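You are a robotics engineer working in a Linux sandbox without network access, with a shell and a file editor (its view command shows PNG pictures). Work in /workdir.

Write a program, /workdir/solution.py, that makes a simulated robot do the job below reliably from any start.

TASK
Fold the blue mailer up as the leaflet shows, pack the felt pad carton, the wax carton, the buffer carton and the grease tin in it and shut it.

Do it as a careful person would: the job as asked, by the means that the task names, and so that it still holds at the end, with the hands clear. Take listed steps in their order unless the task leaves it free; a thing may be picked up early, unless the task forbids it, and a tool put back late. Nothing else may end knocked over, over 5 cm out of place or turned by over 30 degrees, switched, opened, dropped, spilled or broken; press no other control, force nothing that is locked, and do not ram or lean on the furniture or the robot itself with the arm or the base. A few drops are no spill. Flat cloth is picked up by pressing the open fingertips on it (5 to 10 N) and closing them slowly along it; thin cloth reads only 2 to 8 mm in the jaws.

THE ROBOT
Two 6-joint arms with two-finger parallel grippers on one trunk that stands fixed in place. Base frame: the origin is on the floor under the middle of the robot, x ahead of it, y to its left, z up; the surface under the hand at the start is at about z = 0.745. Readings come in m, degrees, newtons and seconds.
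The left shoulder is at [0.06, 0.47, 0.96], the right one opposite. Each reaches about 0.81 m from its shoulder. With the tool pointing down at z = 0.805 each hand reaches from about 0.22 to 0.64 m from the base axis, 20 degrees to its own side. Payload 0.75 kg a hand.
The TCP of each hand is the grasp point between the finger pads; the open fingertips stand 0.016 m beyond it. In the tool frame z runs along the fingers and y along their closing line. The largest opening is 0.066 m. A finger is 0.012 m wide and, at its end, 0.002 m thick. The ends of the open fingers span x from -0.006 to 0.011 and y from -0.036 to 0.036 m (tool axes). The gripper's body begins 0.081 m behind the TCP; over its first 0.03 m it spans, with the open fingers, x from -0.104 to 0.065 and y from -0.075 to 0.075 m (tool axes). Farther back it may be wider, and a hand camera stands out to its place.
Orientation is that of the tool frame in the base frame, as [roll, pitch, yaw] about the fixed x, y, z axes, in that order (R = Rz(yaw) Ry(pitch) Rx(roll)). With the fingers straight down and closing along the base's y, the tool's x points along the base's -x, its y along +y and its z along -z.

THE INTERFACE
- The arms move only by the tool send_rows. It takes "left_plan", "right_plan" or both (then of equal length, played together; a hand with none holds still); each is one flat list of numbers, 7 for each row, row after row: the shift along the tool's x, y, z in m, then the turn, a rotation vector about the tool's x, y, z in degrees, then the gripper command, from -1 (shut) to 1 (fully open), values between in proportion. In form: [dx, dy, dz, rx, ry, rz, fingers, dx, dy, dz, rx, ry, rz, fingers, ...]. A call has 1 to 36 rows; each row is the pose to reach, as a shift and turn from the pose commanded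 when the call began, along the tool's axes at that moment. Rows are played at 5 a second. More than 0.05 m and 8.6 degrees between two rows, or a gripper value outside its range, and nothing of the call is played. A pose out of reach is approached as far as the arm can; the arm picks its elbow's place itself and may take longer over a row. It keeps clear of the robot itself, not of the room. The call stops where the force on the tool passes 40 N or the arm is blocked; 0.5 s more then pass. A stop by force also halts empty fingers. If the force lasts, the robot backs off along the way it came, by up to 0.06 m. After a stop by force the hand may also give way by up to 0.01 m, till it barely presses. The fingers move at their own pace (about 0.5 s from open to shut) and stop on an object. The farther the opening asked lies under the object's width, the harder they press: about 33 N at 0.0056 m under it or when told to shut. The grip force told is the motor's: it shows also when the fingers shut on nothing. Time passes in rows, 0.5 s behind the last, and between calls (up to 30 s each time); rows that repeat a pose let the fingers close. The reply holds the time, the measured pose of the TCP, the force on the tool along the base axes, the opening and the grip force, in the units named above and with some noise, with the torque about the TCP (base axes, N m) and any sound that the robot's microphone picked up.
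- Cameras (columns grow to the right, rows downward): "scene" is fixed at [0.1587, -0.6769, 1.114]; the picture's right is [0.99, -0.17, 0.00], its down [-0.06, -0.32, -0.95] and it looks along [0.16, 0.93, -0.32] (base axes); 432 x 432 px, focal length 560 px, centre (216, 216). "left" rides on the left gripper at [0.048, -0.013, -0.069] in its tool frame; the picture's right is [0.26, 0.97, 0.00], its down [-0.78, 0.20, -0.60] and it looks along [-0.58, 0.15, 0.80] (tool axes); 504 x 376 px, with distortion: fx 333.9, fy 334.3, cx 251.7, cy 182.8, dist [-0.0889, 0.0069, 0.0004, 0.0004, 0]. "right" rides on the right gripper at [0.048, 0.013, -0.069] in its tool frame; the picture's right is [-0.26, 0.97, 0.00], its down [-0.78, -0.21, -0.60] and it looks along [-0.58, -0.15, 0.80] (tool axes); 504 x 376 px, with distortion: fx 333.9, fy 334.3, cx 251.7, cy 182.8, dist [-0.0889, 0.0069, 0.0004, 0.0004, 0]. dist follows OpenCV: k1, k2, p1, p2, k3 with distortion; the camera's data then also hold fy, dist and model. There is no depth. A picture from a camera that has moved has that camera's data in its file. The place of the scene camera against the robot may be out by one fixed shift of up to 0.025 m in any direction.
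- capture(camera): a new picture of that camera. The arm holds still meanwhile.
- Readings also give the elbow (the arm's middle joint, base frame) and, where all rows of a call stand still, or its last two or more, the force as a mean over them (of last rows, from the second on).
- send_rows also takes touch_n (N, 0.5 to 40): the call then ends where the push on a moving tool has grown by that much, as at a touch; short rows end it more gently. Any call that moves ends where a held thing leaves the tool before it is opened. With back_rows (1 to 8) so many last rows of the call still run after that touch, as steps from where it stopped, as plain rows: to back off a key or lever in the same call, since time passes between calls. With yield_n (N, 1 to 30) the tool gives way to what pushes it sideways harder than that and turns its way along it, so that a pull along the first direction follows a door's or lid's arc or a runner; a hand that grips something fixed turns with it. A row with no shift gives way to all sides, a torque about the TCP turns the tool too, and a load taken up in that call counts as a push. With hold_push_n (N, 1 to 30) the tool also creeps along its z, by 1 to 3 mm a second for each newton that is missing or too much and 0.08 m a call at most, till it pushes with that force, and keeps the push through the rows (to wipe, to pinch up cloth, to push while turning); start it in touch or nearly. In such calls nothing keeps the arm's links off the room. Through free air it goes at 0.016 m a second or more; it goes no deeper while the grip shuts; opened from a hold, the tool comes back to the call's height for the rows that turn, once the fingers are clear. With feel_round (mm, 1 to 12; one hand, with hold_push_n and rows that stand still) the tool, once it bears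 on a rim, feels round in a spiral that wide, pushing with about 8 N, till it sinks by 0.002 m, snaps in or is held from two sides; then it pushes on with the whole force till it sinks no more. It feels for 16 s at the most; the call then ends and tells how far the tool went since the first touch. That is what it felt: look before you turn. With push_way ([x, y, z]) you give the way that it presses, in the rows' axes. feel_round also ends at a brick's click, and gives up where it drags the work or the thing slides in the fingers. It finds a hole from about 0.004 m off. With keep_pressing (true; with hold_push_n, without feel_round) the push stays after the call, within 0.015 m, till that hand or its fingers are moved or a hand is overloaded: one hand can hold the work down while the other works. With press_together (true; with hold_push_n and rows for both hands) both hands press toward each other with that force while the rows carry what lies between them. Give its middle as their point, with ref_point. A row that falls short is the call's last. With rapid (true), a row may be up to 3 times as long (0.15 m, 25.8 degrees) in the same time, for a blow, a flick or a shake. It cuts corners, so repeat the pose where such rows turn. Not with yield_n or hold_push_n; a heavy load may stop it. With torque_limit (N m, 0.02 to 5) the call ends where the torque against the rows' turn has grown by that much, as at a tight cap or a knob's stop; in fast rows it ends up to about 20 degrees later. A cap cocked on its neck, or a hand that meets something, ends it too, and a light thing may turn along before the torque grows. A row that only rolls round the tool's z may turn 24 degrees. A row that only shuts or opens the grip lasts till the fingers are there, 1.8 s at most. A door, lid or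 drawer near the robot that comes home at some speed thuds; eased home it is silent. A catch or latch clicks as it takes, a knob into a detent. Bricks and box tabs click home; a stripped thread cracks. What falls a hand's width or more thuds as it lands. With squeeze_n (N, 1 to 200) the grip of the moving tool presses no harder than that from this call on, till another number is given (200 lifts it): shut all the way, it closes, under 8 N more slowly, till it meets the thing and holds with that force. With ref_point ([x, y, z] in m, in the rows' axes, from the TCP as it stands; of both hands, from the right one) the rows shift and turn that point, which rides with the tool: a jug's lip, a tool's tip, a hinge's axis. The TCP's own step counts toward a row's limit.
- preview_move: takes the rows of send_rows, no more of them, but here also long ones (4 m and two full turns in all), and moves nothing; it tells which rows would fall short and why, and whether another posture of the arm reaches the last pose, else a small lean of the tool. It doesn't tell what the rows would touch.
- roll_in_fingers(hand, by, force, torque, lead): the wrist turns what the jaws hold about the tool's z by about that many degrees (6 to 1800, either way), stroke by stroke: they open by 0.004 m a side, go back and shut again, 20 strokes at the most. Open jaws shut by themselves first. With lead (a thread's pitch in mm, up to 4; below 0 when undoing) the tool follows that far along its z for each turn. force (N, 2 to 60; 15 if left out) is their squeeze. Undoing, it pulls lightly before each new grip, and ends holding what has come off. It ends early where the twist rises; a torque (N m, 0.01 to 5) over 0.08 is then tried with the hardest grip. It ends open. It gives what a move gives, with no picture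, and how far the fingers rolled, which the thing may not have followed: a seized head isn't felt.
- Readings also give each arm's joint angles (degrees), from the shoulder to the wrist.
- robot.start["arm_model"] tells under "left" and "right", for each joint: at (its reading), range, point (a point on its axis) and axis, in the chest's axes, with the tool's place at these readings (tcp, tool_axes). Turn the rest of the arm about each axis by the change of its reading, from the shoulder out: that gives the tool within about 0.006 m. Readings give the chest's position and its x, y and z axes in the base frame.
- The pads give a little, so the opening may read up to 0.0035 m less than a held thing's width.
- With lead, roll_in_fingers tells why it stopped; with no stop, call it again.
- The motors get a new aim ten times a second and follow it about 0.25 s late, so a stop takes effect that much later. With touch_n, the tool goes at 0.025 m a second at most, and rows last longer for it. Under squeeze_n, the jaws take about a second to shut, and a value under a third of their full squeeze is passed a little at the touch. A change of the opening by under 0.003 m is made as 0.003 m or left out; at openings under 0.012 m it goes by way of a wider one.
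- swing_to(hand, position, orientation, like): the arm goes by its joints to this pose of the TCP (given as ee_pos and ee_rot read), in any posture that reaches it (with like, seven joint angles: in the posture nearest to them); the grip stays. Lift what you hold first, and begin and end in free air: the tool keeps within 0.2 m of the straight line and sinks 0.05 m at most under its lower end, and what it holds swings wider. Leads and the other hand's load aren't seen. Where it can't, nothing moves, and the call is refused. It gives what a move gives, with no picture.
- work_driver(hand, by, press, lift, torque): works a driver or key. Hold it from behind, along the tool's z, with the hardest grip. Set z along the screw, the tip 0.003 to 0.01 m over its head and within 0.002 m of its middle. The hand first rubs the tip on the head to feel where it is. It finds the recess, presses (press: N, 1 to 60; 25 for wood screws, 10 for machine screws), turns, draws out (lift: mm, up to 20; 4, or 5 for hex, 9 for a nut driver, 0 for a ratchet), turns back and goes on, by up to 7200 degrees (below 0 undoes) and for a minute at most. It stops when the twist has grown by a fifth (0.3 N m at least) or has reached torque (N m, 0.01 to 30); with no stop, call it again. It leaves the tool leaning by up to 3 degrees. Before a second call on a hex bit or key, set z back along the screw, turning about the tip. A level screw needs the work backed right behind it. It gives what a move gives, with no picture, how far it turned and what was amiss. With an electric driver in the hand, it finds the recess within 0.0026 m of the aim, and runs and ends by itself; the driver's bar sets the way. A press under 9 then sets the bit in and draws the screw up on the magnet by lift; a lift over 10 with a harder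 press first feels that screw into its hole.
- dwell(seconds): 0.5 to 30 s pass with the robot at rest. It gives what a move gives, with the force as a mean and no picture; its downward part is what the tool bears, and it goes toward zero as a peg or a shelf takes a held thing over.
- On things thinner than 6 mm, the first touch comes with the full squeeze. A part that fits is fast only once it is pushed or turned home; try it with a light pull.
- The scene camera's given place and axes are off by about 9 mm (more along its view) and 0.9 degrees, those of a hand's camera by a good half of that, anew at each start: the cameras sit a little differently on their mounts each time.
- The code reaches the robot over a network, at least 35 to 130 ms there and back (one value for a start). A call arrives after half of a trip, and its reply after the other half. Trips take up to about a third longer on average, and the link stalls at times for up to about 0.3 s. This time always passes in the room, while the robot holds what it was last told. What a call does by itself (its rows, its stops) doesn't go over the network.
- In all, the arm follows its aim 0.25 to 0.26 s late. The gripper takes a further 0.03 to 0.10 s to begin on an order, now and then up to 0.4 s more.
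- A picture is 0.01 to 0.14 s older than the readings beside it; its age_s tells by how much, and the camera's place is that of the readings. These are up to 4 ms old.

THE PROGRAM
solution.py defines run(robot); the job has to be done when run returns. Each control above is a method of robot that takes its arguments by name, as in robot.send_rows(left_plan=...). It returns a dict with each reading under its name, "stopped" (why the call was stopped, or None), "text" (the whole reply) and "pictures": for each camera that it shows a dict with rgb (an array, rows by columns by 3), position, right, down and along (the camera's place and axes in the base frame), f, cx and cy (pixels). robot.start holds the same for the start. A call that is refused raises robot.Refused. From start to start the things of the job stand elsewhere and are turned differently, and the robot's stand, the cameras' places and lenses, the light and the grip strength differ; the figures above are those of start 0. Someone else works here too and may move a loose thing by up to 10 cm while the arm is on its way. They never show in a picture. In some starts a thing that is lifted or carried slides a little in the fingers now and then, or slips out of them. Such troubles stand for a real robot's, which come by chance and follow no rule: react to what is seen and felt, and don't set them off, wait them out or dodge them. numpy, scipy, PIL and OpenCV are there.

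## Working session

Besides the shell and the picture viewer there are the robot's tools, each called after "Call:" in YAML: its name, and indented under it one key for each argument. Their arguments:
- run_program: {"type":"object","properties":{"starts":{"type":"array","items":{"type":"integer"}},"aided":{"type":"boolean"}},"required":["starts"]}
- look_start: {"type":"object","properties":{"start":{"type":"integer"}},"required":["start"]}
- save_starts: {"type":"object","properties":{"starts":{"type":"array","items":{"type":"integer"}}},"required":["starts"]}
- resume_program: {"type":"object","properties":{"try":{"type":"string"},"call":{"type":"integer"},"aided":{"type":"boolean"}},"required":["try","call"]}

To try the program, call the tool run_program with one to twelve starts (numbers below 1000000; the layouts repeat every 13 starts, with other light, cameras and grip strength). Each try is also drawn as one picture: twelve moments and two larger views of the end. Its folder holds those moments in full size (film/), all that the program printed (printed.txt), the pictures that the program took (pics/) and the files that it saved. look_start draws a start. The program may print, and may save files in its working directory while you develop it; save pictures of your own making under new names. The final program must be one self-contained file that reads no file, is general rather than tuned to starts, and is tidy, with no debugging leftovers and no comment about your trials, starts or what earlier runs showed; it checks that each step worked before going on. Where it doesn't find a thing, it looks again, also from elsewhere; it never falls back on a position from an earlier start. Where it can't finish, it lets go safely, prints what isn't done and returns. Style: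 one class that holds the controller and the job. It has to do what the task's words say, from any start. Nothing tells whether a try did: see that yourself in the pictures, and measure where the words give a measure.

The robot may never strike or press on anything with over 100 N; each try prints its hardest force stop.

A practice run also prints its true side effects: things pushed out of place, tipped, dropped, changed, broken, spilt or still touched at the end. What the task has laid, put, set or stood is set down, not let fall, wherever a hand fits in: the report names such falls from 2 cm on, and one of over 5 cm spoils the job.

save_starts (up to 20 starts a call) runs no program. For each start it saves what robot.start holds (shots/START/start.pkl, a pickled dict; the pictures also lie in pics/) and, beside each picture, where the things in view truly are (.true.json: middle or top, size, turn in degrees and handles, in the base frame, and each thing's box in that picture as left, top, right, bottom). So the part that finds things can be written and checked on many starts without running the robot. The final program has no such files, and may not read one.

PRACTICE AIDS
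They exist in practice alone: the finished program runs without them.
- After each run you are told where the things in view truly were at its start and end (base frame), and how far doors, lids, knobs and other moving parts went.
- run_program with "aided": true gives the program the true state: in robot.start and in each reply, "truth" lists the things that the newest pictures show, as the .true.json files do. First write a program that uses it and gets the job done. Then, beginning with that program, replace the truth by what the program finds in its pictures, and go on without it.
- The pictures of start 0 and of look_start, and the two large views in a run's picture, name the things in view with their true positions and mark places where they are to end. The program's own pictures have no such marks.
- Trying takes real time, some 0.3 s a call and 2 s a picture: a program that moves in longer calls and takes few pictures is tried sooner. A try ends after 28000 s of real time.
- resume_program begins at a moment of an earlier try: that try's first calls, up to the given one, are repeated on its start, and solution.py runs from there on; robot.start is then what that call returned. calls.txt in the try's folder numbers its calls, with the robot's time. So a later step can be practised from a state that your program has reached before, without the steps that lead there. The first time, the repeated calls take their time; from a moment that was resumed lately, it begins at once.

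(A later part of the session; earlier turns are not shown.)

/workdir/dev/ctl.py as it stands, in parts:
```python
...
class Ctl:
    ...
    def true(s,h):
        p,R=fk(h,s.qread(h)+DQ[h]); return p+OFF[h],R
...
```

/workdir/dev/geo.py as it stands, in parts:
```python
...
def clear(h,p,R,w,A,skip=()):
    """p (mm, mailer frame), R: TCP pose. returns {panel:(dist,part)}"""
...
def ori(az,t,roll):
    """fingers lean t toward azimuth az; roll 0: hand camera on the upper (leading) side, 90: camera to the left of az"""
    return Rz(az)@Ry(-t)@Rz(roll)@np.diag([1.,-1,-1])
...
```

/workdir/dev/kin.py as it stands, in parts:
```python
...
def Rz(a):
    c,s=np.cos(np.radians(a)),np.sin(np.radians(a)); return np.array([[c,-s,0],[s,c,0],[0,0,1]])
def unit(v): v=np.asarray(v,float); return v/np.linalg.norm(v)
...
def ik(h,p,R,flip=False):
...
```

```bash
cd /workdir; cat dev/kin.py dev/base.py dev/true4.py dev/ctl.py
```

```text
import numpy as np
from scipy.spatial.transform import Rotation as Rot
def RPY(r): return Rot.from_euler('xyz', r, degrees=True).as_matrix()
def toRPY(R): return Rot.from_matrix(R).as_euler('xyz', degrees=True)
def Rx(a):
    c,s=np.cos(np.radians(a)),np.sin(np.radians(a)); return np.array([[1,0,0],[0,c,-s],[0,s,c]])
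def Ry(a):
    c,s=np.cos(np.radians(a)),np.sin(np.radians(a)); return np.array([[c,0,s],[0,1,0],[-s,0,c]])
def Rz(a):
    c,s=np.cos(np.radians(a)),np.sin(np.radians(a)); return np.array([[c,-s,0],[s,c,0],[0,0,1]])
def unit(v): v=np.asarray(v,float); return v/np.linalg.norm(v)
DOWN=np.diag([-1.,1,-1])
TOOL=np.array([[0,0,1.],[0,1,0],[-1,0,0]])
SH={'left':np.array([.06,.47,.96]),'right':np.array([.06,-.47,.96])}
SG={'left':-1,'right':1}
LIM=np.array([[-175,175],[-104,70],[2,178],[-175,175],[-105,126],[-175,175]])
LW=0.2
def fk(h,q,full=False):
    s=SG[h]
    R1=Rz(s*q[0]); R2=R1@Ry(q[1]); e=SH[h]+R2@[.05955,0,.3]
    R3=R2@Ry(q[2]-90); w=e+R3@[.3,0,0]
    R4=R3@Rx(s*q[3]); R5=R4@Ry(q[4]); R6=R5@Rx(s*q[5])
    p=w+R6@[LW,0,0]
    if full: return p,R6@TOOL,e,w,[R1,R2,R3,R4,R5,R6]
    return p,R6@TOOL
def ik(h,p,R,flip=False):
    s=SG[h]; R6=R@TOOL.T; w=p-R6[:,0]*LW-SH[h]
    a=np.degrees(np.arctan2(w[1],w[0])); r=np.hypot(w[0],w[1]); d=np.hypot(r,w[2]); L=np.hypot(.05955,.3)
    if d>L+.3-1e-4: return None
    el=np.degrees(np.arctan2(w[2],r)); A=np.degrees(np.arccos((L*L+d*d-.09)/(2*L*d))); B=np.degrees(np.arccos((.09+d*d-L*L)/(2*.3*d)))
    q2=np.degrees(np.arctan2(.3,.05955))-(el+A); q3=B-el-q2+90
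    M=(Rz(a)@Ry(q2+q3-90)).T@R6
    q5=np.degrees(np.arccos(np.clip(M[0,0],-1,1))); q4=np.degrees(np.arctan2(M[1,0],-M[2,0])); q6=np.degrees(np.arctan2(M[0,1],M[0,2]))
    if flip: q5=-q5; q4=(q4+360)%360-180; q6=(q6+360)%360-180
    return np.array([s*a,q2,q3,s*q4,q5,s*q6])
def q6(r,h): a=r[h+'_joint angles']; return np.array(a[:2]+a[3:],float)
import pickle, json
class Dev:
    def __init__(s,robot):
        s.r=robot; s.last=robot.start; s.caps=[]; s.log=[]
        s.cmd={h:[np.array(s.last[h+'_ee_pos']),RPY(s.last[h+'_ee_rot'])] for h in SH}
        s.g={h:1.0 for h in SH}
    def pose(s,h): return np.array(s.last[h+'_ee_pos']),RPY(s.last[h+'_ee_rot'])
    def swing(s,h,p,R):
        q=ik(h,np.array(p),R)
        r=s.r.swing_to(hand=h,position=[float(x) for x in p],orientation=[float(x) for x in toRPY(R)],like=[float(x) for x in np.insert(q,2,0)])
        s.last=r; s.cmd[h]=[np.array(p,float),R]; return r
    def path(s,ways,step=0.02,turn=5,hold=1,**kw):
        """ways: {hand:[(p,R,g),...]} same count"""
        n=len(next(iter(ways.values()))); rows={h:[] for h in ways}; cur={h:(s.cmd[h][0],s.cmd[h][1],s.g[h]) for h in ways}
        for i in range(n):
            m=1
            for h in ways:
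                p,R,g=ways[h][i]; m=max(m,int(np.ceil(np.linalg.norm(p-cur[h][0])/step-1e-6)),int(np.ceil(Rot.from_matrix(cur[h][1].T@R).magnitude()*57.3/turn-1e-6)))
            for h in ways:
                p,R,g=ways[h][i]; p=np.array(p,float); p0,R0,g0=cur[h]; rv=Rot.from_matrix(R0.T@R).as_rotvec()
                if g is None: g=g0
                for k in range(1,m+1): rows[h].append((p0+(p-p0)*k/m,R0@Rot.from_rotvec(rv*k/m).as_matrix(),g0+(g-g0)*k/m))
                cur[h]=(p,R,g)
        for h in ways: rows[h]+=[rows[h][-1]]*hold
        N=len(next(iter(rows.values())))
        for a in range(0,N,36):
            plan={}
            for h in ways:
                p0,R0=s.cmd[h]; L=[]
                for p,R,g in rows[h][a:a+36]: L+=[*(R0.T@(p-p0)),*Rot.from_matrix(R0.T@R).as_rotvec(degrees=True),g]
                plan[h+'_plan']=[float(x) for x in L]
            r=s.r.send_rows(**plan,**kw); s.last=r
            for h in ways:
                p,R,g=rows[h][a:a+36][-1]; s.cmd[h]=[p,R]; s.g[h]=g
            s.log.append((dict(s.cmd),{k:v for k,v in r.items() if k!='pictures'}))
            sh=[l for l in r['text'].split('\n') if 'out of reach' in l]
            if sh: raise RuntimeError(sh)
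            if r['stopped']:
                print('STOPPED',r['stopped'])
                for h in ways: s.cmd[h]=list(s.pose(h))
                break
        return r
    def go(s,h,p=None,R=None,g=None,**kw):
        return s.path({h:[(s.cmd[h][0] if p is None else np.array(p,float),s.cmd[h][1] if R is None else R,g)]},**kw)
    def cap(s,c,tag=''):
        r=s.r.capture(camera=c); s.caps.append(dict(cam=c,tag=tag,pic=r['pictures'][c],truth=r.get('truth'),read={k:v for k,v in s.last.items() if k not in('pictures','truth','arm_model')},cmd=dict(s.cmd)))
        s.truth=r.get('truth'); return r
    def save(s): pickle.dump(s.caps,open('caps.pkl','wb')); pickle.dump(s.log,open('log.pkl','wb'))
    def show(s,h,tag=''):
        p,R=s.pose(h); pc,Rc=s.cmd[h]
        print(tag,h[0],'p',(p*1000).round(1),'err',((p-pc)*1000).round(1),Rot.from_matrix(R@Rc.T).as_rotvec(degrees=True).round(1),'F',s.last.get(h+'_mean force',s.last[h+'_force']),'w',s.last[h+'_width'],ang(s.last.get('truth')))
def ang(T):
    if not T: return ''
    o=''
    for t in T:
        if t['name']=='blue mailer': o+=' M%s %g t%g'%(t['centre'],t['yaw'],t['tilt'])
        if 'now' in t and abs(t['now'])>0.6: o+=' %s=%g'%(''.join(w[0] if w!='lid' else 'L' for w in t['name'].split()[2:]),t['now'])
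    return o
def frame(z,x):
    z=unit(z); x=np.array(x,float); x=unit(x-z*(x@z)); return np.column_stack([x,np.cross(z,x),z])
def run(robot):
    d=Dev(robot)
    try: exp(d)
    finally: d.save()
DQ={'left':np.array([0.68,0.65,-0.65,-3.04,1.9,-1.74]),'right':np.array([2.5,1.68,-1.55,-7.36,0.78,-2.97])}
OFF={'left':np.array([.0034,-.0033,0]),'right':np.zeros(3)}
MM=np.array([.386,.152,.745]); MR=Rz(6)
def W(u,v,z=0): return MM+MR@np.array([u,v,z])/1000
def toread(h,p,R):
    q=ik(h,p-OFF[h],R)
    assert q is not None,('reach',h,p)
    return fk(h,q-DQ[h])
def true(d,h):
    p,R=fk(h,ik(h,*d.pose(h))+DQ[h]); return p+OFF[h],R
SAG=np.array([0,1.4,0.5,0,0,0])
def cmdof(h,p,R):
    q=ik(h,p-OFF[h],R)
    assert q is not None,('reach',h,p)
    return fk(h,q-DQ[h]-SAG)
def tipgo(d,h,pts,tip,**kw):
    """pts: (tip position, R, g)"""
    return d.path({h:[(*cmdof(h,p-R@tip,R),g) for p,R,g in pts]},**kw)
def tshow(d,h,tip,tag=''):
    p,R=true(d,h); t=MR.T@(p+R@tip-MM)*1000
    print(tag,h[0],t.round(1),'F',(MR.T@d.last.get(h+'_mean force',d.last[h+'_force'])).round(1),'w',d.last[h+'_width'],ang(d.last.get('truth')))
def tilt(az,t,xdir):
    """fingers lean t deg from straight down toward azimuth az (mailer frame)"""
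    z=MR@Rz(az)@[np.sin(np.radians(t)),0,-np.cos(np.radians(t))]
    return frame(z,MR@Rz(xdir)@[1,0,0])
KP=np.radians(1)*np.array([92,265,227,37,37,15.])
FRIC=np.array([.22,.53,.43,.2,.15,.2])
SAGK=np.array([0,.145,.13,.75,.6,0])
def jac(h,q):
    p,R,e,w,Rs=fk(h,q,True); s=SG[h]
    ax=np.array([np.array([0,0,s]),Rs[1][:,1],Rs[2][:,1],s*Rs[3][:,0],Rs[4][:,1],s*Rs[5][:,0]]); o=np.array([SH[h],SH[h],e,w,w,w])
    return np.vstack([np.cross(ax,p-o).T,ax.T])
def torque(h,q):
    p,R,e,w,Rs=fk(h,q,True); s=SG[h]
    ms=[(0.79,SH[h]+Rs[1]@[.02,0,.23],1),(0.32,e+Rs[2]@[.105,0,0],2),(0.41,e+Rs[2]@[.25,0,0],3),(.115,w+Rs[4]@[.046,0,.01],4),(.6,p+R@[-.025,0,-.095],5)]
    ax=[np.array([0,0,s]),Rs[1][:,1],Rs[2][:,1],s*Rs[3][:,0],Rs[4][:,1],s*Rs[5][:,0]]; o=[SH[h],SH[h],e,w,w,w]
    return np.array([sum(np.cross(c-o[j],[0,0,-9.81*ma])@ax[j] for ma,c,k in ms if k>=j) for j in range(6)])
T0=np.array([0.002,0,.016])
def tipof(side,g): return np.array([0.002,side*0.0165*(g+1),.016])
class Ctl:
    def __init__(s,d):
        s.d=d; s.des={}; s.sg={h:np.zeros(6) for h in SH}; s.F={h:np.zeros(3) for h in SH}; s.bias={h:np.zeros(6) for h in SH}
        for h in SH: s.des[h]=s.true(h)
    def qread(s,h): return ik(h,*s.d.pose(h))
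    def true(s,h):
        p,R=fk(h,s.qread(h)+DQ[h]); return p+OFF[h],R
    def qof(s,h,p,R):
        q=ik(h,p-OFF[h],R)
        assert q is not None,('reach',h,p)
        assert np.all((q>LIM[:,0])&(q<LIM[:,1])),('limit',h,q)
        return q-DQ[h]
    def aim(s,h,q,F): return q-SAGK*torque(h,q)+FRIC*s.sg[h]+jac(h,q)[:3].T@F/KP+s.bias[h]
    def swing(s,h,p,R,tip=T0):
        p=p-R@tip; s.sg[h]=np.zeros(6); s.F[h]=np.zeros(3); s.d.swing(h,*fk(h,s.aim(h,s.qof(h,p,R),np.zeros(3)))); s.des[h]=(p,R)
    def move(s,ways,tips={},step=0.02,turn=5,hold=2,**kw):
        """ways {h:[(p|None,R|None,g|None,F|None)]}, p = tip"""
        d=s.d; rows={h:[] for h in ways}; cur={}; qp={}
        for h in ways:
            t=tips.get(h,T0); cur[h]=(s.des[h][0]+s.des[h][1]@t,s.des[h][1],d.g[h],s.F[h]); qp[h]=s.qof(h,*s.des[h])
        for i in range(len(next(iter(ways.values())))):
            nx={}; m=1
            for h in ways:
                w=list(ways[h][i])+[None]*4; nx[h]=tuple(c if a is None else (np.array(a,float) if k!=2 else a) for k,(a,c) in enumerate(zip(w,cur[h])))
                m=max(m,int(np.ceil(np.linalg.norm(nx[h][0]-cur[h][0])/step-1e-6)),int(np.ceil(Rot.from_matrix(cur[h][1].T@nx[h][1]).magnitude()*57.3/turn-1e-6)))
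            for h in ways:
                p0,R0,g0,F0=cur[h]; p,R,g,F=nx[h]; rv=Rot.from_matrix(R0.T@R).as_rotvec()
                for k in range(1,m+1):
                    a=k/m; Rk=R0@Rot.from_rotvec(rv*a).as_matrix(); pk=p0+(p-p0)*a-Rk@tips.get(h,T0); q=s.qof(h,pk,Rk)
                    s.sg[h]=np.clip(s.sg[h]+(q-qp[h])/.15,-1,1); qp[h]=q
                    rows[h].append((*fk(h,s.aim(h,q,F0+(F-F0)*a)),g0+(g-g0)*a))
                s.des[h]=(pk,Rk); s.F[h]=F
            cur=nx
        return d.path(rows,step=0.049,turn=8.5,hold=hold,**kw)
    def go(s,h,p=None,R=None,g=None,F=None,tip=T0,**kw): return s.move({h:[(p,R,g,F)]},{h:tip},**kw)
    def settle(s,h,tol=0.0008,n=4):
        for k in range(n):
            p,R=s.true(h)
            if np.linalg.norm(p-s.des[h][0])<tol: break
            q=s.qof(h,*s.des[h]); qr=s.qread(h); e=q-qr; big=abs(e)>.06
            qc=ik(h,*s.d.cmd[h]); ns=np.where(big,np.sign(e),s.sg[h])
            s.bias[h]+=np.where(big&(ns*s.sg[h]>.5),e*.7,np.where(big&(ns*s.sg[h]<-.5),e*.7,0)); s.sg[h]=ns
            s.d.path({h:[(*fk(h,s.aim(h,q,s.F[h])),None)]},hold=1)
    def show(s,h,tip=T0,tag=''):
        d=s.d; p,R=s.true(h); t=MR.T@(p+R@tip-MM)*1000; e=MR.T@(p+R@tip-s.des[h][0]-s.des[h][1]@tip)*1000
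        print(tag,h[0],t.round(1),'e',e.round(1),'F',(MR.T@d.last.get(h+'_mean force',d.last[h+'_force'])).round(0),'w',round(d.last[h+'_width']*1000,1),ang(d.last.get('truth')),[l for l in d.last['text'].split('\n') if 'sound' in l or 'click' in l] or '')
def resync(d):
    global MM,MR
    T={t['name']:t for t in (d.last.get('truth') or [])}
    if 'blue mailer' in T:
        t=T['blue mailer']; MM=np.array([*t['centre'][:2],.745]); MR=Rz(t['yaw']+90)
def Md(v): return MR@np.array(v,float)
def pivot_lift(c,h,a,out,xdir,ang=55,sq=5,press=8,gap=66):
    """a: (u,v) of the pressing finger, out: azimuth toward the free edge"""
    d=c.d; R=tilt(out,-1.5,xdir); o=Md(Rz(out)@[1,0,0]); sA=-np.sign(R[:,1]@o); g=gap/33-1; TA=tipof(sA,g); TB=tipof(-sA,g)
    c.move({h:[(W(*a,90),R,g),(W(*a,10),R,g)]},{h:TA}); c.settle(h)
    c.go(h,W(*a,3),F=[0,0,-press],tip=TA,step=.002); c.show(h,TA,'A'); c.show(h,TB,'B')
    c.go(h,g=-1,tip=TA,hold=6,squeeze_n=sq); w=d.last[h+'_width']; c.show(h,tipof(-sA,w/.033-1),'B shut'); print(d.last[h+'_finger_force'])
    TA=tipof(sA,w/.033-1); p,Rn=c.true(h); pa=p+Rn@TA; pa[2]=.748
    for t in (5,15,30,45,ang):
        c.go(h,pa,tilt(out,t,xdir),tip=TA,turn=3); c.show(h,TA,t)
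    c.go(h,g=1,F=[0,0,0],tip=TA,hold=3,squeeze_n=200); c.go(h,pa+[0,0,.05]-o*.04,tip=TA); c.go(h,pa+[0,0,.12],tilt(out,0,xdir),tip=TA); c.show(h,TA,'off')
CEN={'back wall':(94.1,0),'front wall':(-93.9,0),'lid':(186.5,0),'tuck flap':(275.5,0)}
for sd,sg in (('left',1),('right',-1)):
    for k,v in {'back ear':(92.6,127.6),'front ear':(-92.6,127.6),'lid wing':(187,116.3),'outer wall':(0,135.9),'wall top':(0,171.7),'inner wall':(0,207.1)}.items(): CEN[sd+' '+k]=(v[0],sg*v[1])
def resync(d):
    global MM,MR
    T={t['name']:t for t in (d.last.get('truth') or [])}; A=[];B=[]
    for k,t in T.items():
        if k=='blue mailer': A.append((0,0)); B.append(t['centre'][:2])
        elif k[12:] in CEN and t['centre'][2]<.7485: A.append(CEN[k[12:]]); B.append(t['centre'][:2])
    if len(A)<2: print('no resync'); return
    A=np.array(A)/1000; B=np.array(B); a=A-A.mean(0); b=B-B.mean(0)
    MR=Rz(np.degrees(np.arctan2((a[:,0]*b[:,1]-a[:,1]*b[:,0]).sum(),(a*b).sum()))); MM=np.array([*(B.mean(0)-MR[:2,:2]@A.mean(0)),.745])
def crack(c,h,e,inw,r,xdir,t=10,sq=3,angs=(10,25),off=5,gap=50,press=4):
    """e edge point (u,v), inw azimuth toward hinge, r radius"""
    d=c.d; R=tilt(inw,t,xdir); n=Rz(inw)[:2,0]; sB=np.sign(-R[2,1]); g=gap/33-1; T=tipof(sB,g); e=np.array(e,float); a=e-n*off
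    c.move({h:[(W(*a,70),R,g),(W(*a,8),R,g)]},{h:T}); c.settle(h)
    c.go(h,W(*a,0),F=[0,0,-press],tip=T,step=.002); c.show(h,T,'down')
    c.go(h,g=-1,tip=T,hold=5,squeeze_n=sq); T=tipof(sB,d.last[h+'_width']/.033-1); c.show(h,T,'shut %g'%d.last[h+'_finger_force'])
    a0=0
    for A in angs:
        c.move({h:[(W(*(e+n*(1+r*(1-np.cos(np.radians(x))))),r*np.sin(np.radians(x))),R,-1,[0,0,0]) for x in np.linspace(a0,A,4)[1:]]},{h:T},step=.003,hold=1); a0=A
        c.show(h,tipof(sB,d.last[h+'_width']/.033-1),A)
    c.go(h,g=1,hold=3,squeeze_n=200)
    return sB
def tipm(c,h,T): p,R=c.true(h); return MR.T@(p+R@T-MM)*1000
def crack(c,h,e,inw,r,xdir,t=10,deep=10,angs=(10,25),off=5,gap=66,dz=0):
    d=c.d; R=tilt(inw,t,xdir); n=Rz(inw)[:2,0]; sB=np.sign(-R[2,1]); g=gap/33-1; T=tipof(sB,g); e=np.array(e,float); a=e-n*off
    c.move({h:[(W(*a,70),R,g),(W(*a,8),R,g)]},{h:T})
    c.go(h,W(*a,-2),F=[0,0,-3],tip=T,step=.003); c.show(h,T,'down'); z=tipm(c,h,T)[2]+dz
    c.move({h:[(W(*a,z),R,g,[0,0,0]),(W(*(e+n*deep),z),)]},{h:T},step=.003,hold=1); c.show(h,T,'in')
    a0=0
    for A in angs:
        c.move({h:[(W(*(e+n*(r-(r-deep)*np.cos(np.radians(x)))),z+(r-deep)*np.sin(np.radians(x))),) for x in np.linspace(a0,A,4)[1:]]},{h:T},step=.003,hold=0); a0=A
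        c.show(h,T,A)
    c.go(h,W(*(e-n*10),z+r*np.sin(np.radians(A))+15),tip=T,hold=0); c.show(h,T,'off')
    return T
def now(d,name):
    for t in d.last.get('truth') or []:
        if t['name']=='blue mailer '+name: return t['now']
    return np.nan
def crack(c,h,e,inw,r,xdir,name,t=8,N=6,angs=(4,8,12,16,20,30,45),off=4.5):
    d=c.d; R=tilt(inw,t,xdir); n=Rz(inw)[:2,0]; T=tipof(np.sign(-R[2,1]),1); e=np.array(e,float); a=e-n*off
    c.move({h:[(W(*a,60),R,1,[0,0,0]),(W(*a,6),)]},{h:T})
    c.go(h,W(*a,-1),F=[0,0,-2],tip=T,step=.003); z=tipm(c,h,T)[2]
    c.move({h:[(W(*(e+n*1.5),z),R,1,Md([*(n*N),-1]))]},{h:T},step=.003,hold=2); p=tipm(c,h,T); o=[]
    for A in angs:
        c.go(h,W(*(e+n*(1.5+r*(1-np.cos(np.radians(A))))),z+r*np.sin(np.radians(A))),F=Md([*(n*N),1]),tip=T,step=.003,hold=0)
        q=tipm(c,h,T); o.append('%.0f,%.1f/%.1f'%((q[:2]-e)@n,q[2]-z,r*np.sin(np.radians(now(d,name)))))
    c.go(h,W(*(e-n*10),z+r*np.sin(np.radians(A))+15),F=[0,0,0],tip=T,hold=0)
    print(name,t,N,'z0 %.1f in'%z,p.round(1),*o,'rest',now(d,name))
    return T
```

```bash
cd /workdir; cat dev/geo.py dev/e11.py dev/lay.py
```

```text
import numpy as np, cv2
from kin import *
def mir(P): return [(u,-v) for u,v in P]
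PAN={ # name: parent, hinge point, outward dir, polygon
'base':(None,None,None,[(-61.5,-103.4),(61.5,-103.4),(61.5,103.4),(-61.5,103.4)]),
'fw':('base',(-61.5,0),(-1,0),[(-61.5,100),(-126.5,100),(-126.5,10),(-116.5,4),(-116.5,-4),(-126.5,-10),(-126.5,-100),(-61.5,-100)]),
'bw':('base',(61.5,0),(1,0),[(61.5,-100),(126.3,-100),(126.3,100),(61.5,100)]),
'lid':('bw',(126.3,0),(1,0),[(126.3,-92),(246.3,-92),(246.3,92),(126.3,92)]),
'flap':('lid',(246.3,0),(1,0),[(246.3,87),(285.3,87),(295.2,83.7),(302.4,75.4),(304.5,65),(304.5,-65),(302.4,-75.4),(295.2,-83.7),(285.3,-87),(246.3,-87)])}
for sd,sg in (('l',1),('r',-1)):
    f=(lambda P:P) if sg>0 else mir
    ear=[(63,100),(124.4,100),(122.4,132.2),(108.7,157.3),(67,157.3),(63,155.3)]
    PAN[sd+'fe']=('fw',(0,sg*100),(0,sg),f([(-u,v) for u,v in ear])); PAN[sd+'be']=('bw',(0,sg*100),(0,sg),f(ear))
    PAN[sd+'w']=('lid',(0,sg*92),(0,sg),f([(129.2,92),(239.5,92),(219.9,147.7),(180.1,147.8),(157.6,133.3),(142,119.1),(133.3,105.7)]))
    PAN[sd+'ow']=('base',(0,sg*103.4),(0,sg),f([(-63,103.4),(63,103.4),(63,168.3),(-63,168.3)]))
    PAN[sd+'wt']=(sd+'ow',(0,sg*168.3),(0,sg),f([(-59,168.3),(59,168.3),(59,175),(-59,175)]))
    PAN[sd+'iw']=(sd+'wt',(0,sg*175),(0,sg),f([(-59,175),(59,175),(55.9,239.2),(-55.9,239.2)]))
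def frames(A):
    F={}
    for k,(par,hp,o,_) in PAN.items():
        if par is None: F[k]=(np.eye(3),np.zeros(3)); continue
        R=Rot.from_rotvec(np.radians(A.get(k,0))*np.array([o[1],-o[0],0])).as_matrix(); h=np.array([*hp,1.5]); Rp,tp=F[par]
        F[k]=(Rp@R,Rp@(h-R@h)+tp)
    return F
def _samp(P,d=4):
    P=np.array(P,float); lo,hi=P.min(0),P.max(0); g=np.stack(np.meshgrid(np.arange(lo[0],hi[0],d),np.arange(lo[1],hi[1],d)),-1).reshape(-1,2)
    g=g[[cv2.pointPolygonTest(P.astype('f'),(float(a),float(b)),False)>0 for a,b in g]]
    e=np.vstack([np.linspace(a,b,int(np.linalg.norm(a-b)/2)+2) for a,b in zip(P,np.roll(P,1,0))]); q=np.vstack([g,e]); return np.c_[q,np.full(len(q),1.5)]
SAMP={k:_samp(v[3]) for k,v in PAN.items()}
from scipy.spatial import ConvexHull
def box(x,y,z): return np.array([(a,b,c) for a in x for b in y for c in z],float)
from functools import lru_cache
@lru_cache(None)
def parts(h,w):
    P={}
    for s,n in ((1,'f+'),(-1,'f-')):
        P[n]=np.vstack([box((-4,8),(s*w/2,s*(w/2+2)),(16,)),box((-26,30),(s*(w/2+6),s*(w/2+28.5)),(-44,)),box((-26,30),(s*(w/2+8),s*(w/2+30)),(-81,))])
    yc=-13 if h=='left' else 13
    P['rail']=box((-33,33),(-75,75),(-111,-81)); P['d405']=np.vstack([box((-110,-60),(-30,30),(-145,-85)),box((-33,),(-25,25),(-140,-100))])
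    P['cam']=box((30,65),(yc-20,yc+20),(-105,-64)); P['body']=box((-35,35),(-35,35),(-215,-111))
    return {k:(v,ConvexHull(v).equations) for k,v in P.items()}
def clear(h,p,R,w,A,skip=()):
    """p (mm, mailer frame), R: TCP pose. returns {panel:(dist,part)}"""
    F=frames(A); out={}
    for k in PAN:
        if k in skip: continue
        X=(SAMP[k]@F[k][0].T+F[k][1]-p)@R
        out[k]=min(((X@E[:,:3].T+E[:,3]).max(1).min()-1.5,n) for n,(V,E) in parts(h,round(w)).items())
    out['table']=min(((V@R.T+p)[:,2].min(),n) for n,(V,E) in parts(h,round(w)).items() if n[0]!='f')
    return out
def edges(V):
    return np.vstack([np.linspace(V[a],V[b],8) for s in ConvexHull(V).simplices for a,b in ((s[0],s[1]),(s[1],s[2]))])
@lru_cache(None)
def cloud(h,w): return np.vstack([edges(V) for V,E in parts(h,w).values()])
def hands(L,Rr):
    (p,R,w),(q,Q,x)=L,Rr; X=(cloud('left',round(w))@R.T+p-q)@Q
    return min((X@E[:,:3].T+E[:,3]).max(1).min() for V,E in parts('right',round(x)).values())
def platform(h,p,R,w):
    """base frame mm"""
    X=cloud(h,round(w))@R.T+p; return np.maximum(X[:,0]-172,X[:,2]-840).min()
def ori(az,t,roll):
    """fingers lean t toward azimuth az; roll 0: hand camera on the upper (leading) side, 90: camera to the left of az"""
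    return Rz(az)@Ry(-t)@Rz(roll)@np.diag([1.,-1,-1])
def draw(A,grips,views=((-60,25),(180,5),(90,5),(180,89)),S=1.0,size=380,ctr=(20,0,70)):
    ims=[]; F=frames(A); polys=[]
    for k in PAN:
        P=np.c_[PAN[k][3],np.full(len(PAN[k][3]),1.5)]@F[k][0].T+F[k][1]; polys.append((P,(200,130,60)))
    for h,p,R,w in grips:
        for n,(V,E) in parts(h,round(w)).items(): polys.append((V@R.T+p,(60,60,200) if h=='right' else (60,160,60)))
    for az,el in views:
        d=-Rz(az)@Ry(-el)@[1,0,0]; r=unit(np.cross(d,[0,0,1])); dn=np.cross(d,r); im=np.full((size,size,3),255,np.uint8)
        for P,c in sorted(polys,key=lambda q:-(q[0]@d).mean()):
            q=np.int32(np.c_[(P-ctr)@r,(P-ctr)@dn]*S*.75+size/2); q=q if c[0]==200 else cv2.convexHull(q)
            o=im.copy(); cv2.fillPoly(o,[q],c); im=cv2.addWeighted(o,.4,im,.6,0); cv2.polylines(im,[q],True,(0,0,0),1,cv2.LINE_AA)
        ims.append(im)
    return np.hstack(ims)
def exp(d):
    np.set_printoptions(suppress=True)
    c=Ctl(d)
    h='left'; c.swing('right',np.array([.25,-.3,.95]),DOWN); c.swing(h,W(60,0,100),tilt(0,0,180)); d.cap('scene')
    c.go(h,W(60,0,10),g=1); c.go(h,W(60,0,3),F=[0,0,-12],step=.003); c.go(h,W(110,0,3),step=.008); c.go(h,W(110,0,100),F=[0,0,0]); resync(d)
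    c.swing('left',W(-60,200,200),DOWN); d.cap('scene'); d.cap('left')
    Rr=tilt(75,42,-105); Rr=frame(Rr[:,2],[0,0,1.])
    c.swing('right',W(35,-60,120),Rr)
    c.go('right',W(35,-60,20),g=1); c.go('right',W(35,-60,3),F=[0,0,-20],step=.004); c.show('right'); resync(d)
    up=lambda: c.go(h,c.des[h][0]+[0,0,.07],tip=np.zeros(3))
    c.swing(h,W(-130,0,120),tilt(0,8,90)); d.cap('scene'); d.cap('left'); V=20
    T=crack(c,h,(-126.5,V),0,65,90,'front wall'); resync(d)
    if now(d,'front wall')<8: T=crack(c,h,(-126.5,V),0,65,90,'front wall',t=6,N=10); resync(d)
    if now(d,'front wall')<8: T=crack(c,h,(-126.5,V),0,65,90,'front wall',t=20,N=3); resync(d)
    if now(d,'front wall')<8: return
    Rt=lambda t: tilt(0,t,90)
    def arc(a,r): return W(-61.5-r*np.cos(np.radians(a)),V,1.5+r*np.sin(np.radians(a)))
    c.move({h:[(W(-135,V,8),),(arc(8,55),Rt(35))]},{h:T})
    tl=lambda a: Rt(np.interp(a,[10,60,110],[35,35,0]))
    for A in (90,120,150,165,175):
        a0=10 if A<100 else 40
        c.move({h:[(arc(a,55),tl(a)) for a in list(range(a0,A,10))+[A]]},{h:T},step=.01); o=now(d,'front wall'); c.show(h,T,A)
        c.move({h:[(arc(a,55),tl(a)) for a in range(A-5,24,-10)]},{h:T},step=.01); print(A,o,now(d,'front wall'))
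    d.cap('scene')

    c.move({h:[(arc(40,90),),(W(-100,V,110),),(W(-40,V,110),Rt(0),-1),(W(-40,V,55),)]},{h:T0})
    c.go('right',W(35,-60,60),F=[0,0,0]); c.show('right')
    for u in (-65,-75,-85,-95):
        c.go(h,W(u,V,45),step=.005); c.show(h,tag=u)
    c.go(h,W(-40,V,55)); resync(d); c.go('right',W(35,-60,3),F=[0,0,-20],step=.008)
    c.move({h:[(arc(a,50),) for a in range(100,49,-10)]},{h:T0},step=.01); c.show(h,tag='rev')
    c.go(h,arc(110,55)); c.show(h)
    c.move({h:[(arc(a,50),) for a in range(100,4,-10)]},{h:T0},step=.01); c.show(h,tag='rev')
    c.move({h:[(arc(a,50),) for a in range(10,111,10)]},{h:T0},step=.01); c.show(h,tag='back')
import json,glob,numpy as np,cv2,sys
sys.path.insert(0,'/workdir/dev')
from kin import *
HALF=[(-126.3,9.9),(-126.5,98.9),(-124.6,100),(-122.4,132.2),(-108.7,157.3),(-67,157.3),(-63,155.3),(-63,168),(-59.1,168),(-55.9,239.2),(55.9,239.2),(59,168),(62.9,168),(63.1,155.3),(67.1,157.3),(108.6,157.2),(122.4,132),(124.2,100.2),(129.2,92.7),(133.3,105.7),(142,119.1),(157.6,133.3),(180.1,147.8),(219.9,147.7),(239.5,92),(246,91),(247.3,87.1),(285.3,87),(295.2,83.7),(302.4,75.4),(304.5,65)]
OUT=np.array(HALF+[(u,-v) for u,v in HALF[::-1]])/1000
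def things(n):
    T={}
    for f in glob.glob(f'/workdir/shots/{n}/pics/*.true.json'):
        for t in json.load(open(f))['things']: T[t['name']]=t
    return T
if __name__=='__main__':
    import pickle
    ims=[]
    for n in range(13):
        T=things(n); S=300; im=np.full((330,300,3),255,np.uint8)
        st=pickle.load(open(f'/workdir/shots/{n}/start.pkl','rb')); p=st['pictures']['scene']
        xs=np.arange(300)/S; ys=.65-np.arange(330)/S
        X,Y=np.meshgrid(xs,ys); P=np.stack([X,Y,0*X+.745],-1)-p['position']
        z=P@p['along']; uu=p['cx']+p['f']*(P@p['right'])/z; vv=p['cy']+p['f']*(P@p['down'])/z
        uu[z<.05]=-1
        im=cv2.remap(p['rgb'][...,::-1].copy(),uu.astype('f'),vv.astype('f'),cv2.INTER_LINEAR,borderValue=(255,255,255))
        px=lambda q:np.int32(np.c_[np.array(q)[:,0]*S,(.65-np.array(q)[:,1])*S])
        m=T['blue mailer']; cv2.polylines(im,[px(OUT@Rz(m['yaw']+90)[:2,:2].T+m['centre'][:2])],True,(255,0,0))
        o=f"{n} M {m['centre'][:2]} {m['yaw']+90:.0f}"
        for k in ('spares board','felt pad carton','wax carton','buffer carton','grease tin'):
            if k not in T: o+=' ?'; continue
            t=T[k]; c=np.array([[1,1],[1,-1],[-1,-1],[-1,1]])*t['size'][:2]/2
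            cv2.polylines(im,[px(c@Rz(t['yaw'])[:2,:2].T+t['centre'][:2])],True,(0,0,255)); o+=f" {k[:3]} {t['centre'][:2]}"+(f" {(t['yaw']+90)%180-90:.0f}" if k[0]=='s' else '')
        for h in SH: cv2.circle(im,tuple(px([SH[h][:2]])[0].tolist()),int(.6*S),(0,160,0))
        cv2.line(im,(int(.17*S),0),(int(.17*S),330),(0,0,0)); cv2.putText(im,str(n),(5,20),0,.7,(0,0,255),2)
        print(o); ims.append(im)
    ims+=[ims[0]*0]*2
    cv2.imwrite('/tmp/a.png',np.vstack([np.hstack(ims[i:i+5]) for i in (0,5,10)]))
```

View /workdir/start0/pics/000_scene.png

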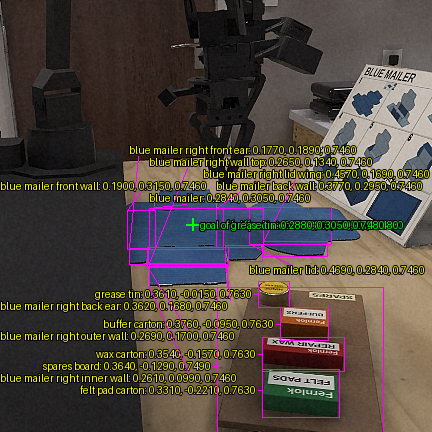

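```bash
cd /workdir; ls runs runs/* | head -80; cat dev/sheet.py dev/dry.py dev/cam.py; python3 -c "
import json
d=json.load(open('shots/4/pics/000_scene.true.json'))
for t in d['things']: print(t)
" | cut -c1-420
```

```text
runs:
002_start0
003_start4
004_start4
005_start4
006_start17
006_start4
007_start4
008_start4
009_start4
010_start4
011_start4
012_start4
013_start4
014_start4
015_start4
016_start4
017_start4
018_start4
019_start4

runs/002_start0:
calls.txt
caps.pkl
film
film.png
pics
printed.txt
solution.py

runs/003_start4:
calls.txt
caps.pkl
film
film.png
log.pkl
pics
printed.txt
solution.py

runs/004_start4:
calls.txt
caps.pkl
film
film.png
log.pkl
pics
printed.txt
solution.py

runs/005_start4:
calls.txt
caps.pkl
film
film.png
log.pkl
pics
printed.txt
solution.py

runs/006_start17:
calls.txt
caps.pkl
film
film.png
log.pkl
pics
printed.txt
solution.py

runs/006_start4:
calls.txt
caps.pkl
film
film.png
log.pkl
pics
printed.txt
solution.py

import sys,pickle,cv2,numpy as np,glob
def sheet(run,sel=None,cols=3,scale=1.0,gamma=1.0,out='/tmp/a.png'):
    d=glob.glob(f'/workdir/runs/{int(run):03d}_*')[0]
    C=pickle.load(open(d+'/caps.pkl','rb'))
    idx=list(range(len(C))) if sel is None else sel
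    ims=[]
    for i in idx:
        c=C[i]; im=c['pic']['rgb'][:,:,::-1]
        if c['cam']!='scene' and c['pic']['down'][2]>0: im=im[::-1,::-1]
        if c['cam']=='scene': im=cv2.resize(np.ascontiguousarray(im),(376,376),interpolation=cv2.INTER_AREA); im=np.pad(im,((0,0),(64,64),(0,0)))
        im=(255*(im/255.)**gamma).astype(np.uint8); im=cv2.resize(im,None,fx=scale,fy=scale,interpolation=cv2.INTER_CUBIC if scale>1 else cv2.INTER_AREA)
        cv2.putText(im,f"{i} {c['cam'][0]} {c['tag']}",(3,14),0,0.5,(0,255,255),1); ims.append(im)
    while len(ims)%cols: ims.append(np.zeros_like(ims[0]))
    cv2.imwrite(out,np.vstack([np.hstack(ims[r:r+cols]) for r in range(0,len(ims),cols)]))
if __name__=='__main__':
    a=sys.argv
    sel=None if len(a)<3 or a[2]=='all' else list(eval(a[2]))
    sheet(a[1],sel,int(a[3]) if len(a)>3 else 3,float(a[4]) if len(a)>4 else 1,float(a[5]) if len(a)>5 else 1)
import sys,pickle,runpy,os,io,contextlib; sys.path.insert(0,'/workdir/dev')
from kin import *
class Fake:
    class Refused(Exception): pass
    def __init__(s,n):
        s.start=pickle.load(open(f'/workdir/shots/{n}/start.pkl','rb')); s.s=dict(s.start); s.c={h:[np.array(s.s[h+'_ee_pos']),RPY(s.s[h+'_ee_rot'])] for h in SH}; s.trace=[]; s.g={h:1 for h in SH}
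    def rep(s):
        for h in SH: s.s[h+'_ee_pos']=list(s.c[h][0]); s.s[h+'_ee_rot']=list(toRPY(s.c[h][1])); s.s[h+'_width']=(s.g[h]+1)*.033
        return dict(s.s)
    def swing_to(s,hand,position,orientation,like=None): s.c[hand]=[np.array(position),RPY(orientation)]; return s.rep()
    def send_rows(s,left_plan=None,right_plan=None,**k):
        for h,pl in (('left',left_plan),('right',right_plan)):
            if pl is None: continue
            a=np.array(pl).reshape(-1,7); assert len(a)<=36; d=np.diff(np.vstack([np.zeros(7),a]),axis=0); assert np.linalg.norm(d[:,:3],axis=1).max()<=.05
            p,R=s.c[h]; s.c[h]=[p+R@a[-1,:3],R@Rot.from_rotvec(a[-1,3:6],degrees=True).as_matrix()]; s.g[h]=a[-1,6]
        return s.rep()
    def capture(s,camera): return s.rep()
    def dwell(s,seconds): return s.rep()
if __name__=='__main__':
    os.chdir('/tmp')
    with contextlib.redirect_stdout(io.StringIO()): runpy.run_path('/workdir/solution.py')['run'](Fake(int(sys.argv[1])))
    print('dry ok')
import numpy as np,cv2
def camR(p): return np.column_stack([p['right'],p['down'],p['along']])
def Kof(p): return np.array([[p['f'],0,p['cx']],[0,p.get('fy',p['f']),p['cy']],[0,0,1.]])
def proj(p,X,pos=None,R=None):
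    pos=p['position'] if pos is None else pos; R=camR(p) if R is None else R
    c=(np.asarray(X,float)-pos)@R; z=c[...,2]; x=c[...,0]/z; y=c[...,1]/z
    k=p.get('dist',np.zeros(5)); r2=x*x+y*y; f=1+k[0]*r2+k[1]*r2*r2+k[4]*r2**3
    xd=x*f+2*k[2]*x*y+k[3]*(r2+2*x*x); yd=y*f+k[2]*(r2+2*y*y)+2*k[3]*x*y
    return np.stack([p['f']*xd+p['cx'],p.get('fy',p['f'])*yd+p['cy']],-1)
def rays(p,uv,R=None):
    R=camR(p) if R is None else R
    n=cv2.undistortPoints(np.asarray(uv,float).reshape(-1,1,2),Kof(p),np.asarray(p.get('dist',np.zeros(5)),float)).reshape(-1,2)
    return np.c_[n,np.ones(len(n))]@R.T
def rect(p,o,a,b,ra,rb,res,pos=None,R=None):
    A=np.arange(ra[0],ra[1],res); B=np.arange(rb[0],rb[1],res)
    X=np.asarray(o)+A[None,:,None]*np.asarray(a)+B[:,None,None]*np.asarray(b)
    uv=proj(p,X,pos,R).astype(np.float32)
    return cv2.remap(np.ascontiguousarray(p['rgb'][:,:,::-1]),uv[...,0],uv[...,1],cv2.INTER_CUBIC)
{'name': 'blue mailer', 'centre': [0.386, 0.152, 0.746], 'size': [0.206, 0.123, 0.003], 'yaw': -84.0, 'tilt': 0, 'foot_top_z': [0.745, 0.748], 'box': [171, 197, 239, 238]}
{'name': 'felt pad carton', 'centre': [0.424, -0.345, 0.763], 'size': [0.07, 0.042, 0.018], 'yaw': -169.0, 'tilt': 0, 'foot_top_z': [0.754, 0.772], 'box': [237, 333, 295, 373]}
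{'name': 'blue mailer inside', 'top': [0.389, 0.152, 0.748], 'size': [0.162, 0.096], 'yaw': -84.0}
{'name': 'wax carton', 'centre': [0.411, -0.278, 0.763], 'size': [0.085, 0.026, 0.018], 'yaw': -169.0, 'tilt': 0, 'foot_top_z': [0.754, 0.772], 'box': [219, 308, 276, 339]}
{'name': 'buffer carton', 'centre': [0.398, -0.213, 0.763], 'size': [0.055, 0.04, 0.018], 'yaw': -169.0, 'tilt': 0, 'foot_top_z': [0.754, 0.772], 'box': [213, 285, 252, 313]}
{'name': 'grease tin', 'centre': [0.343, -0.153, 0.763], 'size': [0.041, 0.041, 0.018], 'yaw': -169.0, 'tilt': 0, 'foot_top_z': [0.754, 0.772], 'box': [184, 271, 208, 292]}
{'name': 'blue mailer front wall', 'centre': [0.292, 0.143, 0.746], 'moves': 'turns', 'axis': [-0.1, 1.0, 0.0], 'pivot': [0.324, 0.146, 0.746], 'now': 0.0, 'shut_open': [90.0, 0.0], 'box': [146, 202, 184, 241]}
{'name': 'blue mailer right front ear', 'centre': [0.306, 0.016, 0.746], 'handles': [[0.312, -0.005, 0.746]], 'moves': 'turns', 'axis': [-1.0, -0.1, 0.0], 'pivot': [0.301, 0.043, 0.746], 'now': -0.0, 'shut_open': [90.0, 0.0], 'box': [155, 237, 187, 253]}
{'name': 'blue mailer right outer wall', 'centre': [0.399, 0.017, 0.746], 'moves': 'turns', 'axis': [-1.0, -0.1, 0.0], 'pivot': [0.395, 0.049, 0.746], 'now': 0.0, 'shut_open': [90.0, 0.0], 'box': [184, 232, 248, 253]}
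{'name': 'blue mailer right wall top', 'centre': [0.402, -0.019, 0.746], 'moves': 'turns', 'axis': [-1.0, -0.1, 0.0], 'pivot': [0.402, -0.016, 0.746], 'now': 0.0, 'shut_open': [90.0, 0.0], 'box': [191, 246, 247, 254]}
{'name': 'blue mailer back wall', 'centre': [0.479, 0.161, 0.746], 'moves': 'turns', 'axis': [0.1, -1.0, 0.0], 'pivot': [0.447, 0.158, 0.746], 'now': -0.0, 'shut_open': [90.0, 0.0], 'box': [219, 196, 267, 232]}
{'name': 'spares board', 'centre': [0.405, -0.249, 0.749], 'size': [0.15, 0.28, 0.009], 'yaw': -169.0, 'tilt': 0, 'foot_top_z': [0.745, 0.754], 'box': [174, 265, 327, 397]}
{'name': 'blue mailer right back ear', 'centre': [0.49, 0.034, 0.746], 'handles': [[0.488, 0.012, 0.746]], 'moves': 'turns', 'axis': [-1.0, -0.1, 0.0], 'pivot': [0.489, 0.062, 0.746], 'now': 0.0, 'shut_open': [90.0, 0.0], 'box': [240, 229, 269, 244]}
{'name': 'blue mailer left front ear', 'centre': [0.281, 0.27, 0.746], 'handles': [[0.283, 0.292, 0.746]], 'moves': 'turns', 'axis': [1.0, 0.1, 0.0], 'pivot': [0.282, 0.242, 0.746], 'now': -0.0, 'shut_open': [90.0, 0.0], 'box': [147, 194, 170, 204]}
{'name': 'blue mailer right inner wall', 'centre': [0.406, -0.054, 0.746], 'handles': [[0.408, -0.078, 0.746]], 'moves': 'turns', 'axis': [-1.0, -0.1, 0.0], 'pivot': [0.402, -0.022, 0.746], 'now': 0.0, 'shut_open': [90.0, 0.0], 'box': [191, 247, 255, 271]}
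{'name': 'blue mailer left outer wall', 'centre': [0.372, 0.287, 0.746], 'moves': 'turns', 'axis': [1.0, 0.1, 0.0], 'pivot': [0.376, 0.255, 0.746], 'now': 0.0, 'shut_open': [90.0, 0.0], 'box': [168, 188, 218, 201]}
```

```bash
cd /workdir; python3 dev/lay.py
```

```text
0 M [0.284, 0.305] -6 spa [0.364, -0.129] -20 fel [0.331, -0.221] wax [0.354, -0.157] buf [0.376, -0.095] gre [0.361, -0.015]
1 M [0.404, 0.181] 15 spa [0.6, -0.284] 64 fel [0.688, -0.327] wax [0.627, -0.297] buf [0.568, -0.268] gre [0.487, -0.275]
2 M [0.316, 0.228] 18 spa [0.39, -0.213] 0 fel [0.39, -0.311] wax [0.39, -0.243] buf [0.39, -0.177] gre [0.348, -0.107]
3 M [0.377, 0.241] -11 spa [0.389, -0.183] 40 fel [0.452, -0.258] wax [0.408, -0.206] buf [0.366, -0.156] gre [0.288, -0.129]
4 M [0.386, 0.152] 6 spa [0.405, -0.249] 11 fel [0.424, -0.345] wax [0.411, -0.278] buf [0.398, -0.213] gre [0.343, -0.153]
5 M [0.372, 0.346] -5 ? fel [0.607, -0.103] wax [0.543, -0.127] buf [0.481, -0.151] gre [0.431, -0.215]
6 M [0.36, 0.341] 26 spa [0.453, -0.015] 79 fel [0.549, -0.035] wax [0.483, -0.021] buf [0.418, -0.008] gre [0.341, -0.036]
7 M [0.34, 0.239] 5 spa [0.445, -0.186] 33 fel [0.499, -0.268] wax [0.462, -0.211] buf [0.425, -0.156] gre [0.352, -0.12]
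8 M [0.322, 0.092] 15 spa [0.439, -0.308] -23 fel [0.477, -0.218] wax [0.45, -0.281] buf [0.425, -0.341] gre [0.436, -0.422]
9 M [0.261, 0.257] -12 spa [0.371, -0.098] 78 fel [0.467, -0.118] wax [0.4, -0.104] buf [0.336, -0.09] gre [0.259, -0.117]
10 M [0.286, 0.108] 21 spa [0.479, -0.256] 71 fel [0.572, -0.287] wax [0.507, -0.266] buf [0.444, -0.245] gre [0.365, -0.262]
11 M [0.374, 0.177] 18 spa [0.433, -0.143] 88 fel [0.335, -0.14] wax [0.403, -0.142] buf [0.469, -0.145] gre [0.54, -0.105]
12 M [0.431, 0.313] 19 ? fel [0.464, -0.048] wax [0.513, -0.095] buf [0.56, -0.141] gre [0.64, -0.159]
```

View /tmp/a.png

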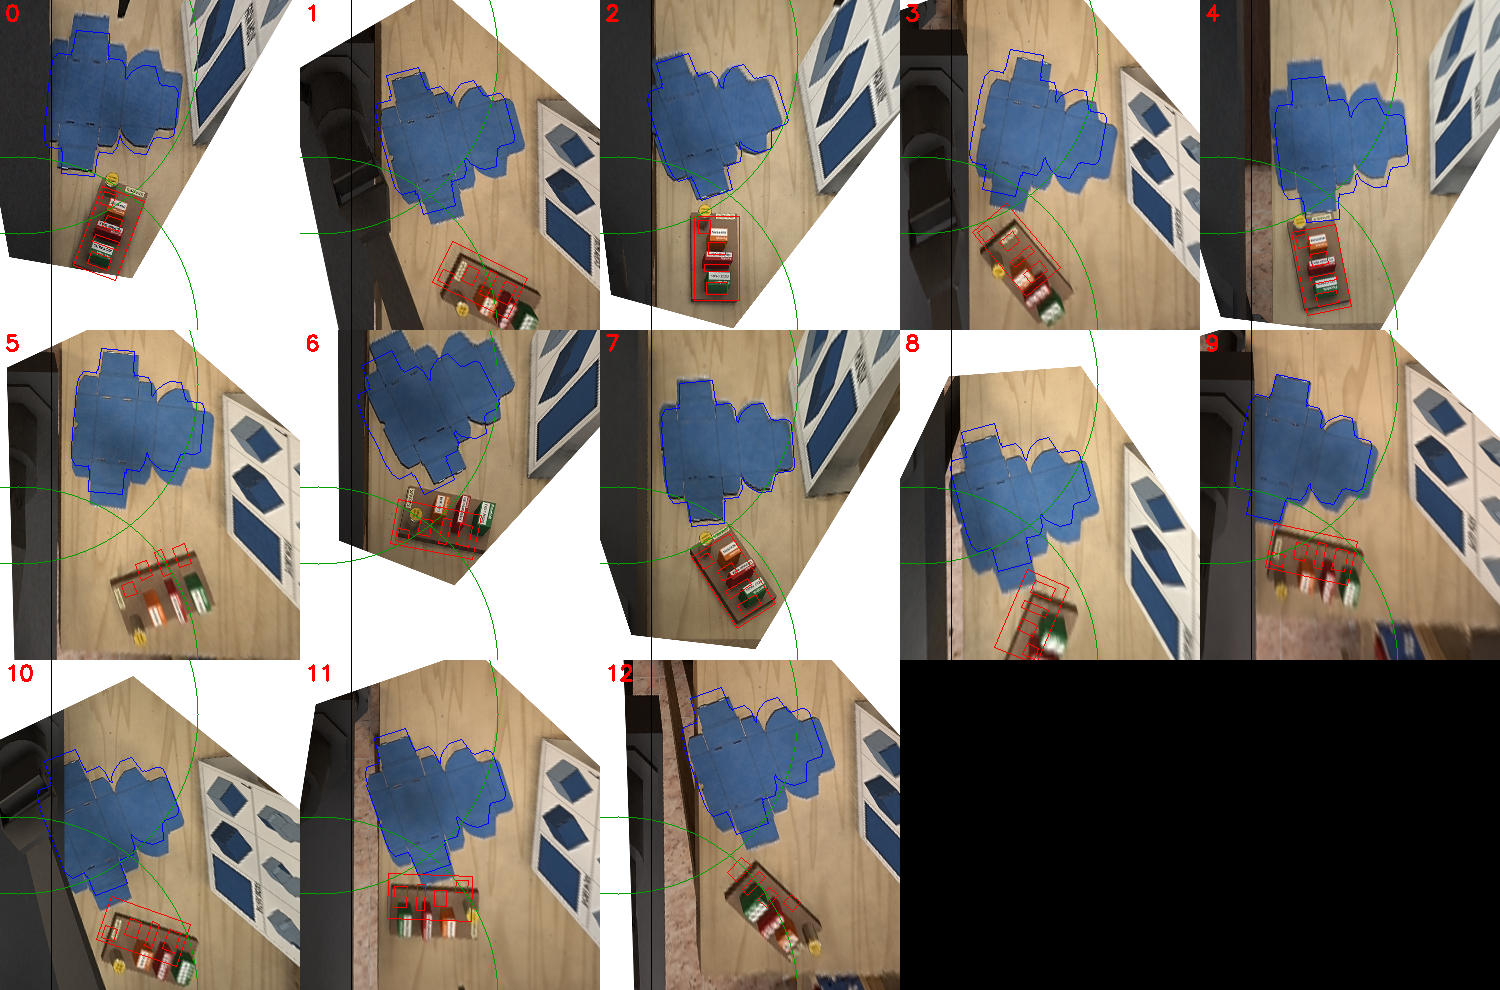

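```bash
cd /workdir/dev; cat > g1.py <<'E'
from geo import *
np.set_printoptions(suppress=True,precision=0)
def face(az,t,n,xs):
    z=ori(az,t,0)[:,2]; y=unit(n-z*(n@z)); x=np.cross(y,z)
    if x@xs<0: x,y=-x,-y
    return np.column_stack([x,y,z])
def world(p,R,c): M=Rz(c[2]); return M@p/1000+[c[0],c[1],.745],M@R
def rep(h,tip,R,w,T,A,cs=((.386,.152,6),(.32,.31,-20),(.32,.33,26)),skip=()):
    p=tip-R@T; cl=clear(h,p,R,w,A,skip); o=' '.join(f'{k}:{v[0]:.0f}{v[1]}' for k,v in sorted(cl.items(),key=lambda a:a[1][0])[:4] if v[0]<12)
    qs=[ik(h,*world(p,R,c)) for c in cs]
    return o+' | '+' '.join('None' if q is None else str(q[2:]) for q in qs)
if __name__=='__main__':
  for th in (0,15,30,45,60,75,90,105,120):
    n=np.array([-np.sin(np.radians(th)),0,np.cos(np.radians(th))]); rad=np.array([n[2],0,-n[0]])
    R=face(np.interp(th,[0,90,120],[-90,-90,-80]),np.interp(th,[0,40],[58,68]),n,-rad); s=-np.sign(R[:,1]@n)
    tip=np.array([61.5,78,1.5])+rad*84-n*2
    print(th,rep('left',tip,R,66,np.array([2,s*33,16]),dict(bw=th,lw=np.interp(th,[0,60],[26,12]))))
E
python3 g1.py
```

```text
0 lw:-7f+ lid:-4f+ lbe:1f+ bw:4f+ | [ 93.  78.  58. -43.] [ 84.  53.  81. -49.] [126.  78.  60. -68.]
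15 lw:-6f+ lid:-5f+ lbe:6f+ bw:7f+ | [ 98.  81.  60. -63.] [ 87.  54.  85. -67.] [129.  78.  64. -86.]
30 lid:-4f+ lw:-4f+ bw:9f+ lbe:10f+ | [103.  84.  63. -82.] [ 90.  55.  88. -84.] [ 132.   78.   68. -104.]
45 lid:-3f+ lw:-3f+ bw:10f+ | [ 108.   87.   65. -101.] [  95.   55.   90. -101.] [ 137.   78.   70. -121.]
60 lw:-1f+ lid:-1f+ bw:12f+ | [ 114.   88.   65. -118.] [ 100.   54.   90. -118.] [ 141.   78.   70. -137.]
75 lid:0f+ lw:0f+ bw:12f+ | [ 119.   90.   65. -135.] [ 105.   53.   89. -135.] [ 146.   77.   70. -155.]
90 lid:0f+ lw:1f+ bw:12f+ | [ 125.   92.   65. -154.] [ 109.   51.   88. -152.] [ 150.   77.   69. -174.]
105 lid:0f+ lw:2f+ bw:12f+ | [ 132.  102.   63. -177.] [ 117.   53.   84. -172.] [157.  84.  68. 160.]
120 lid:0f+ lw:2f+ bw:12f+ | [139. 113.  64. 158.] [123.  55.  79. 167.] [162.  91.  67. 131.]
```

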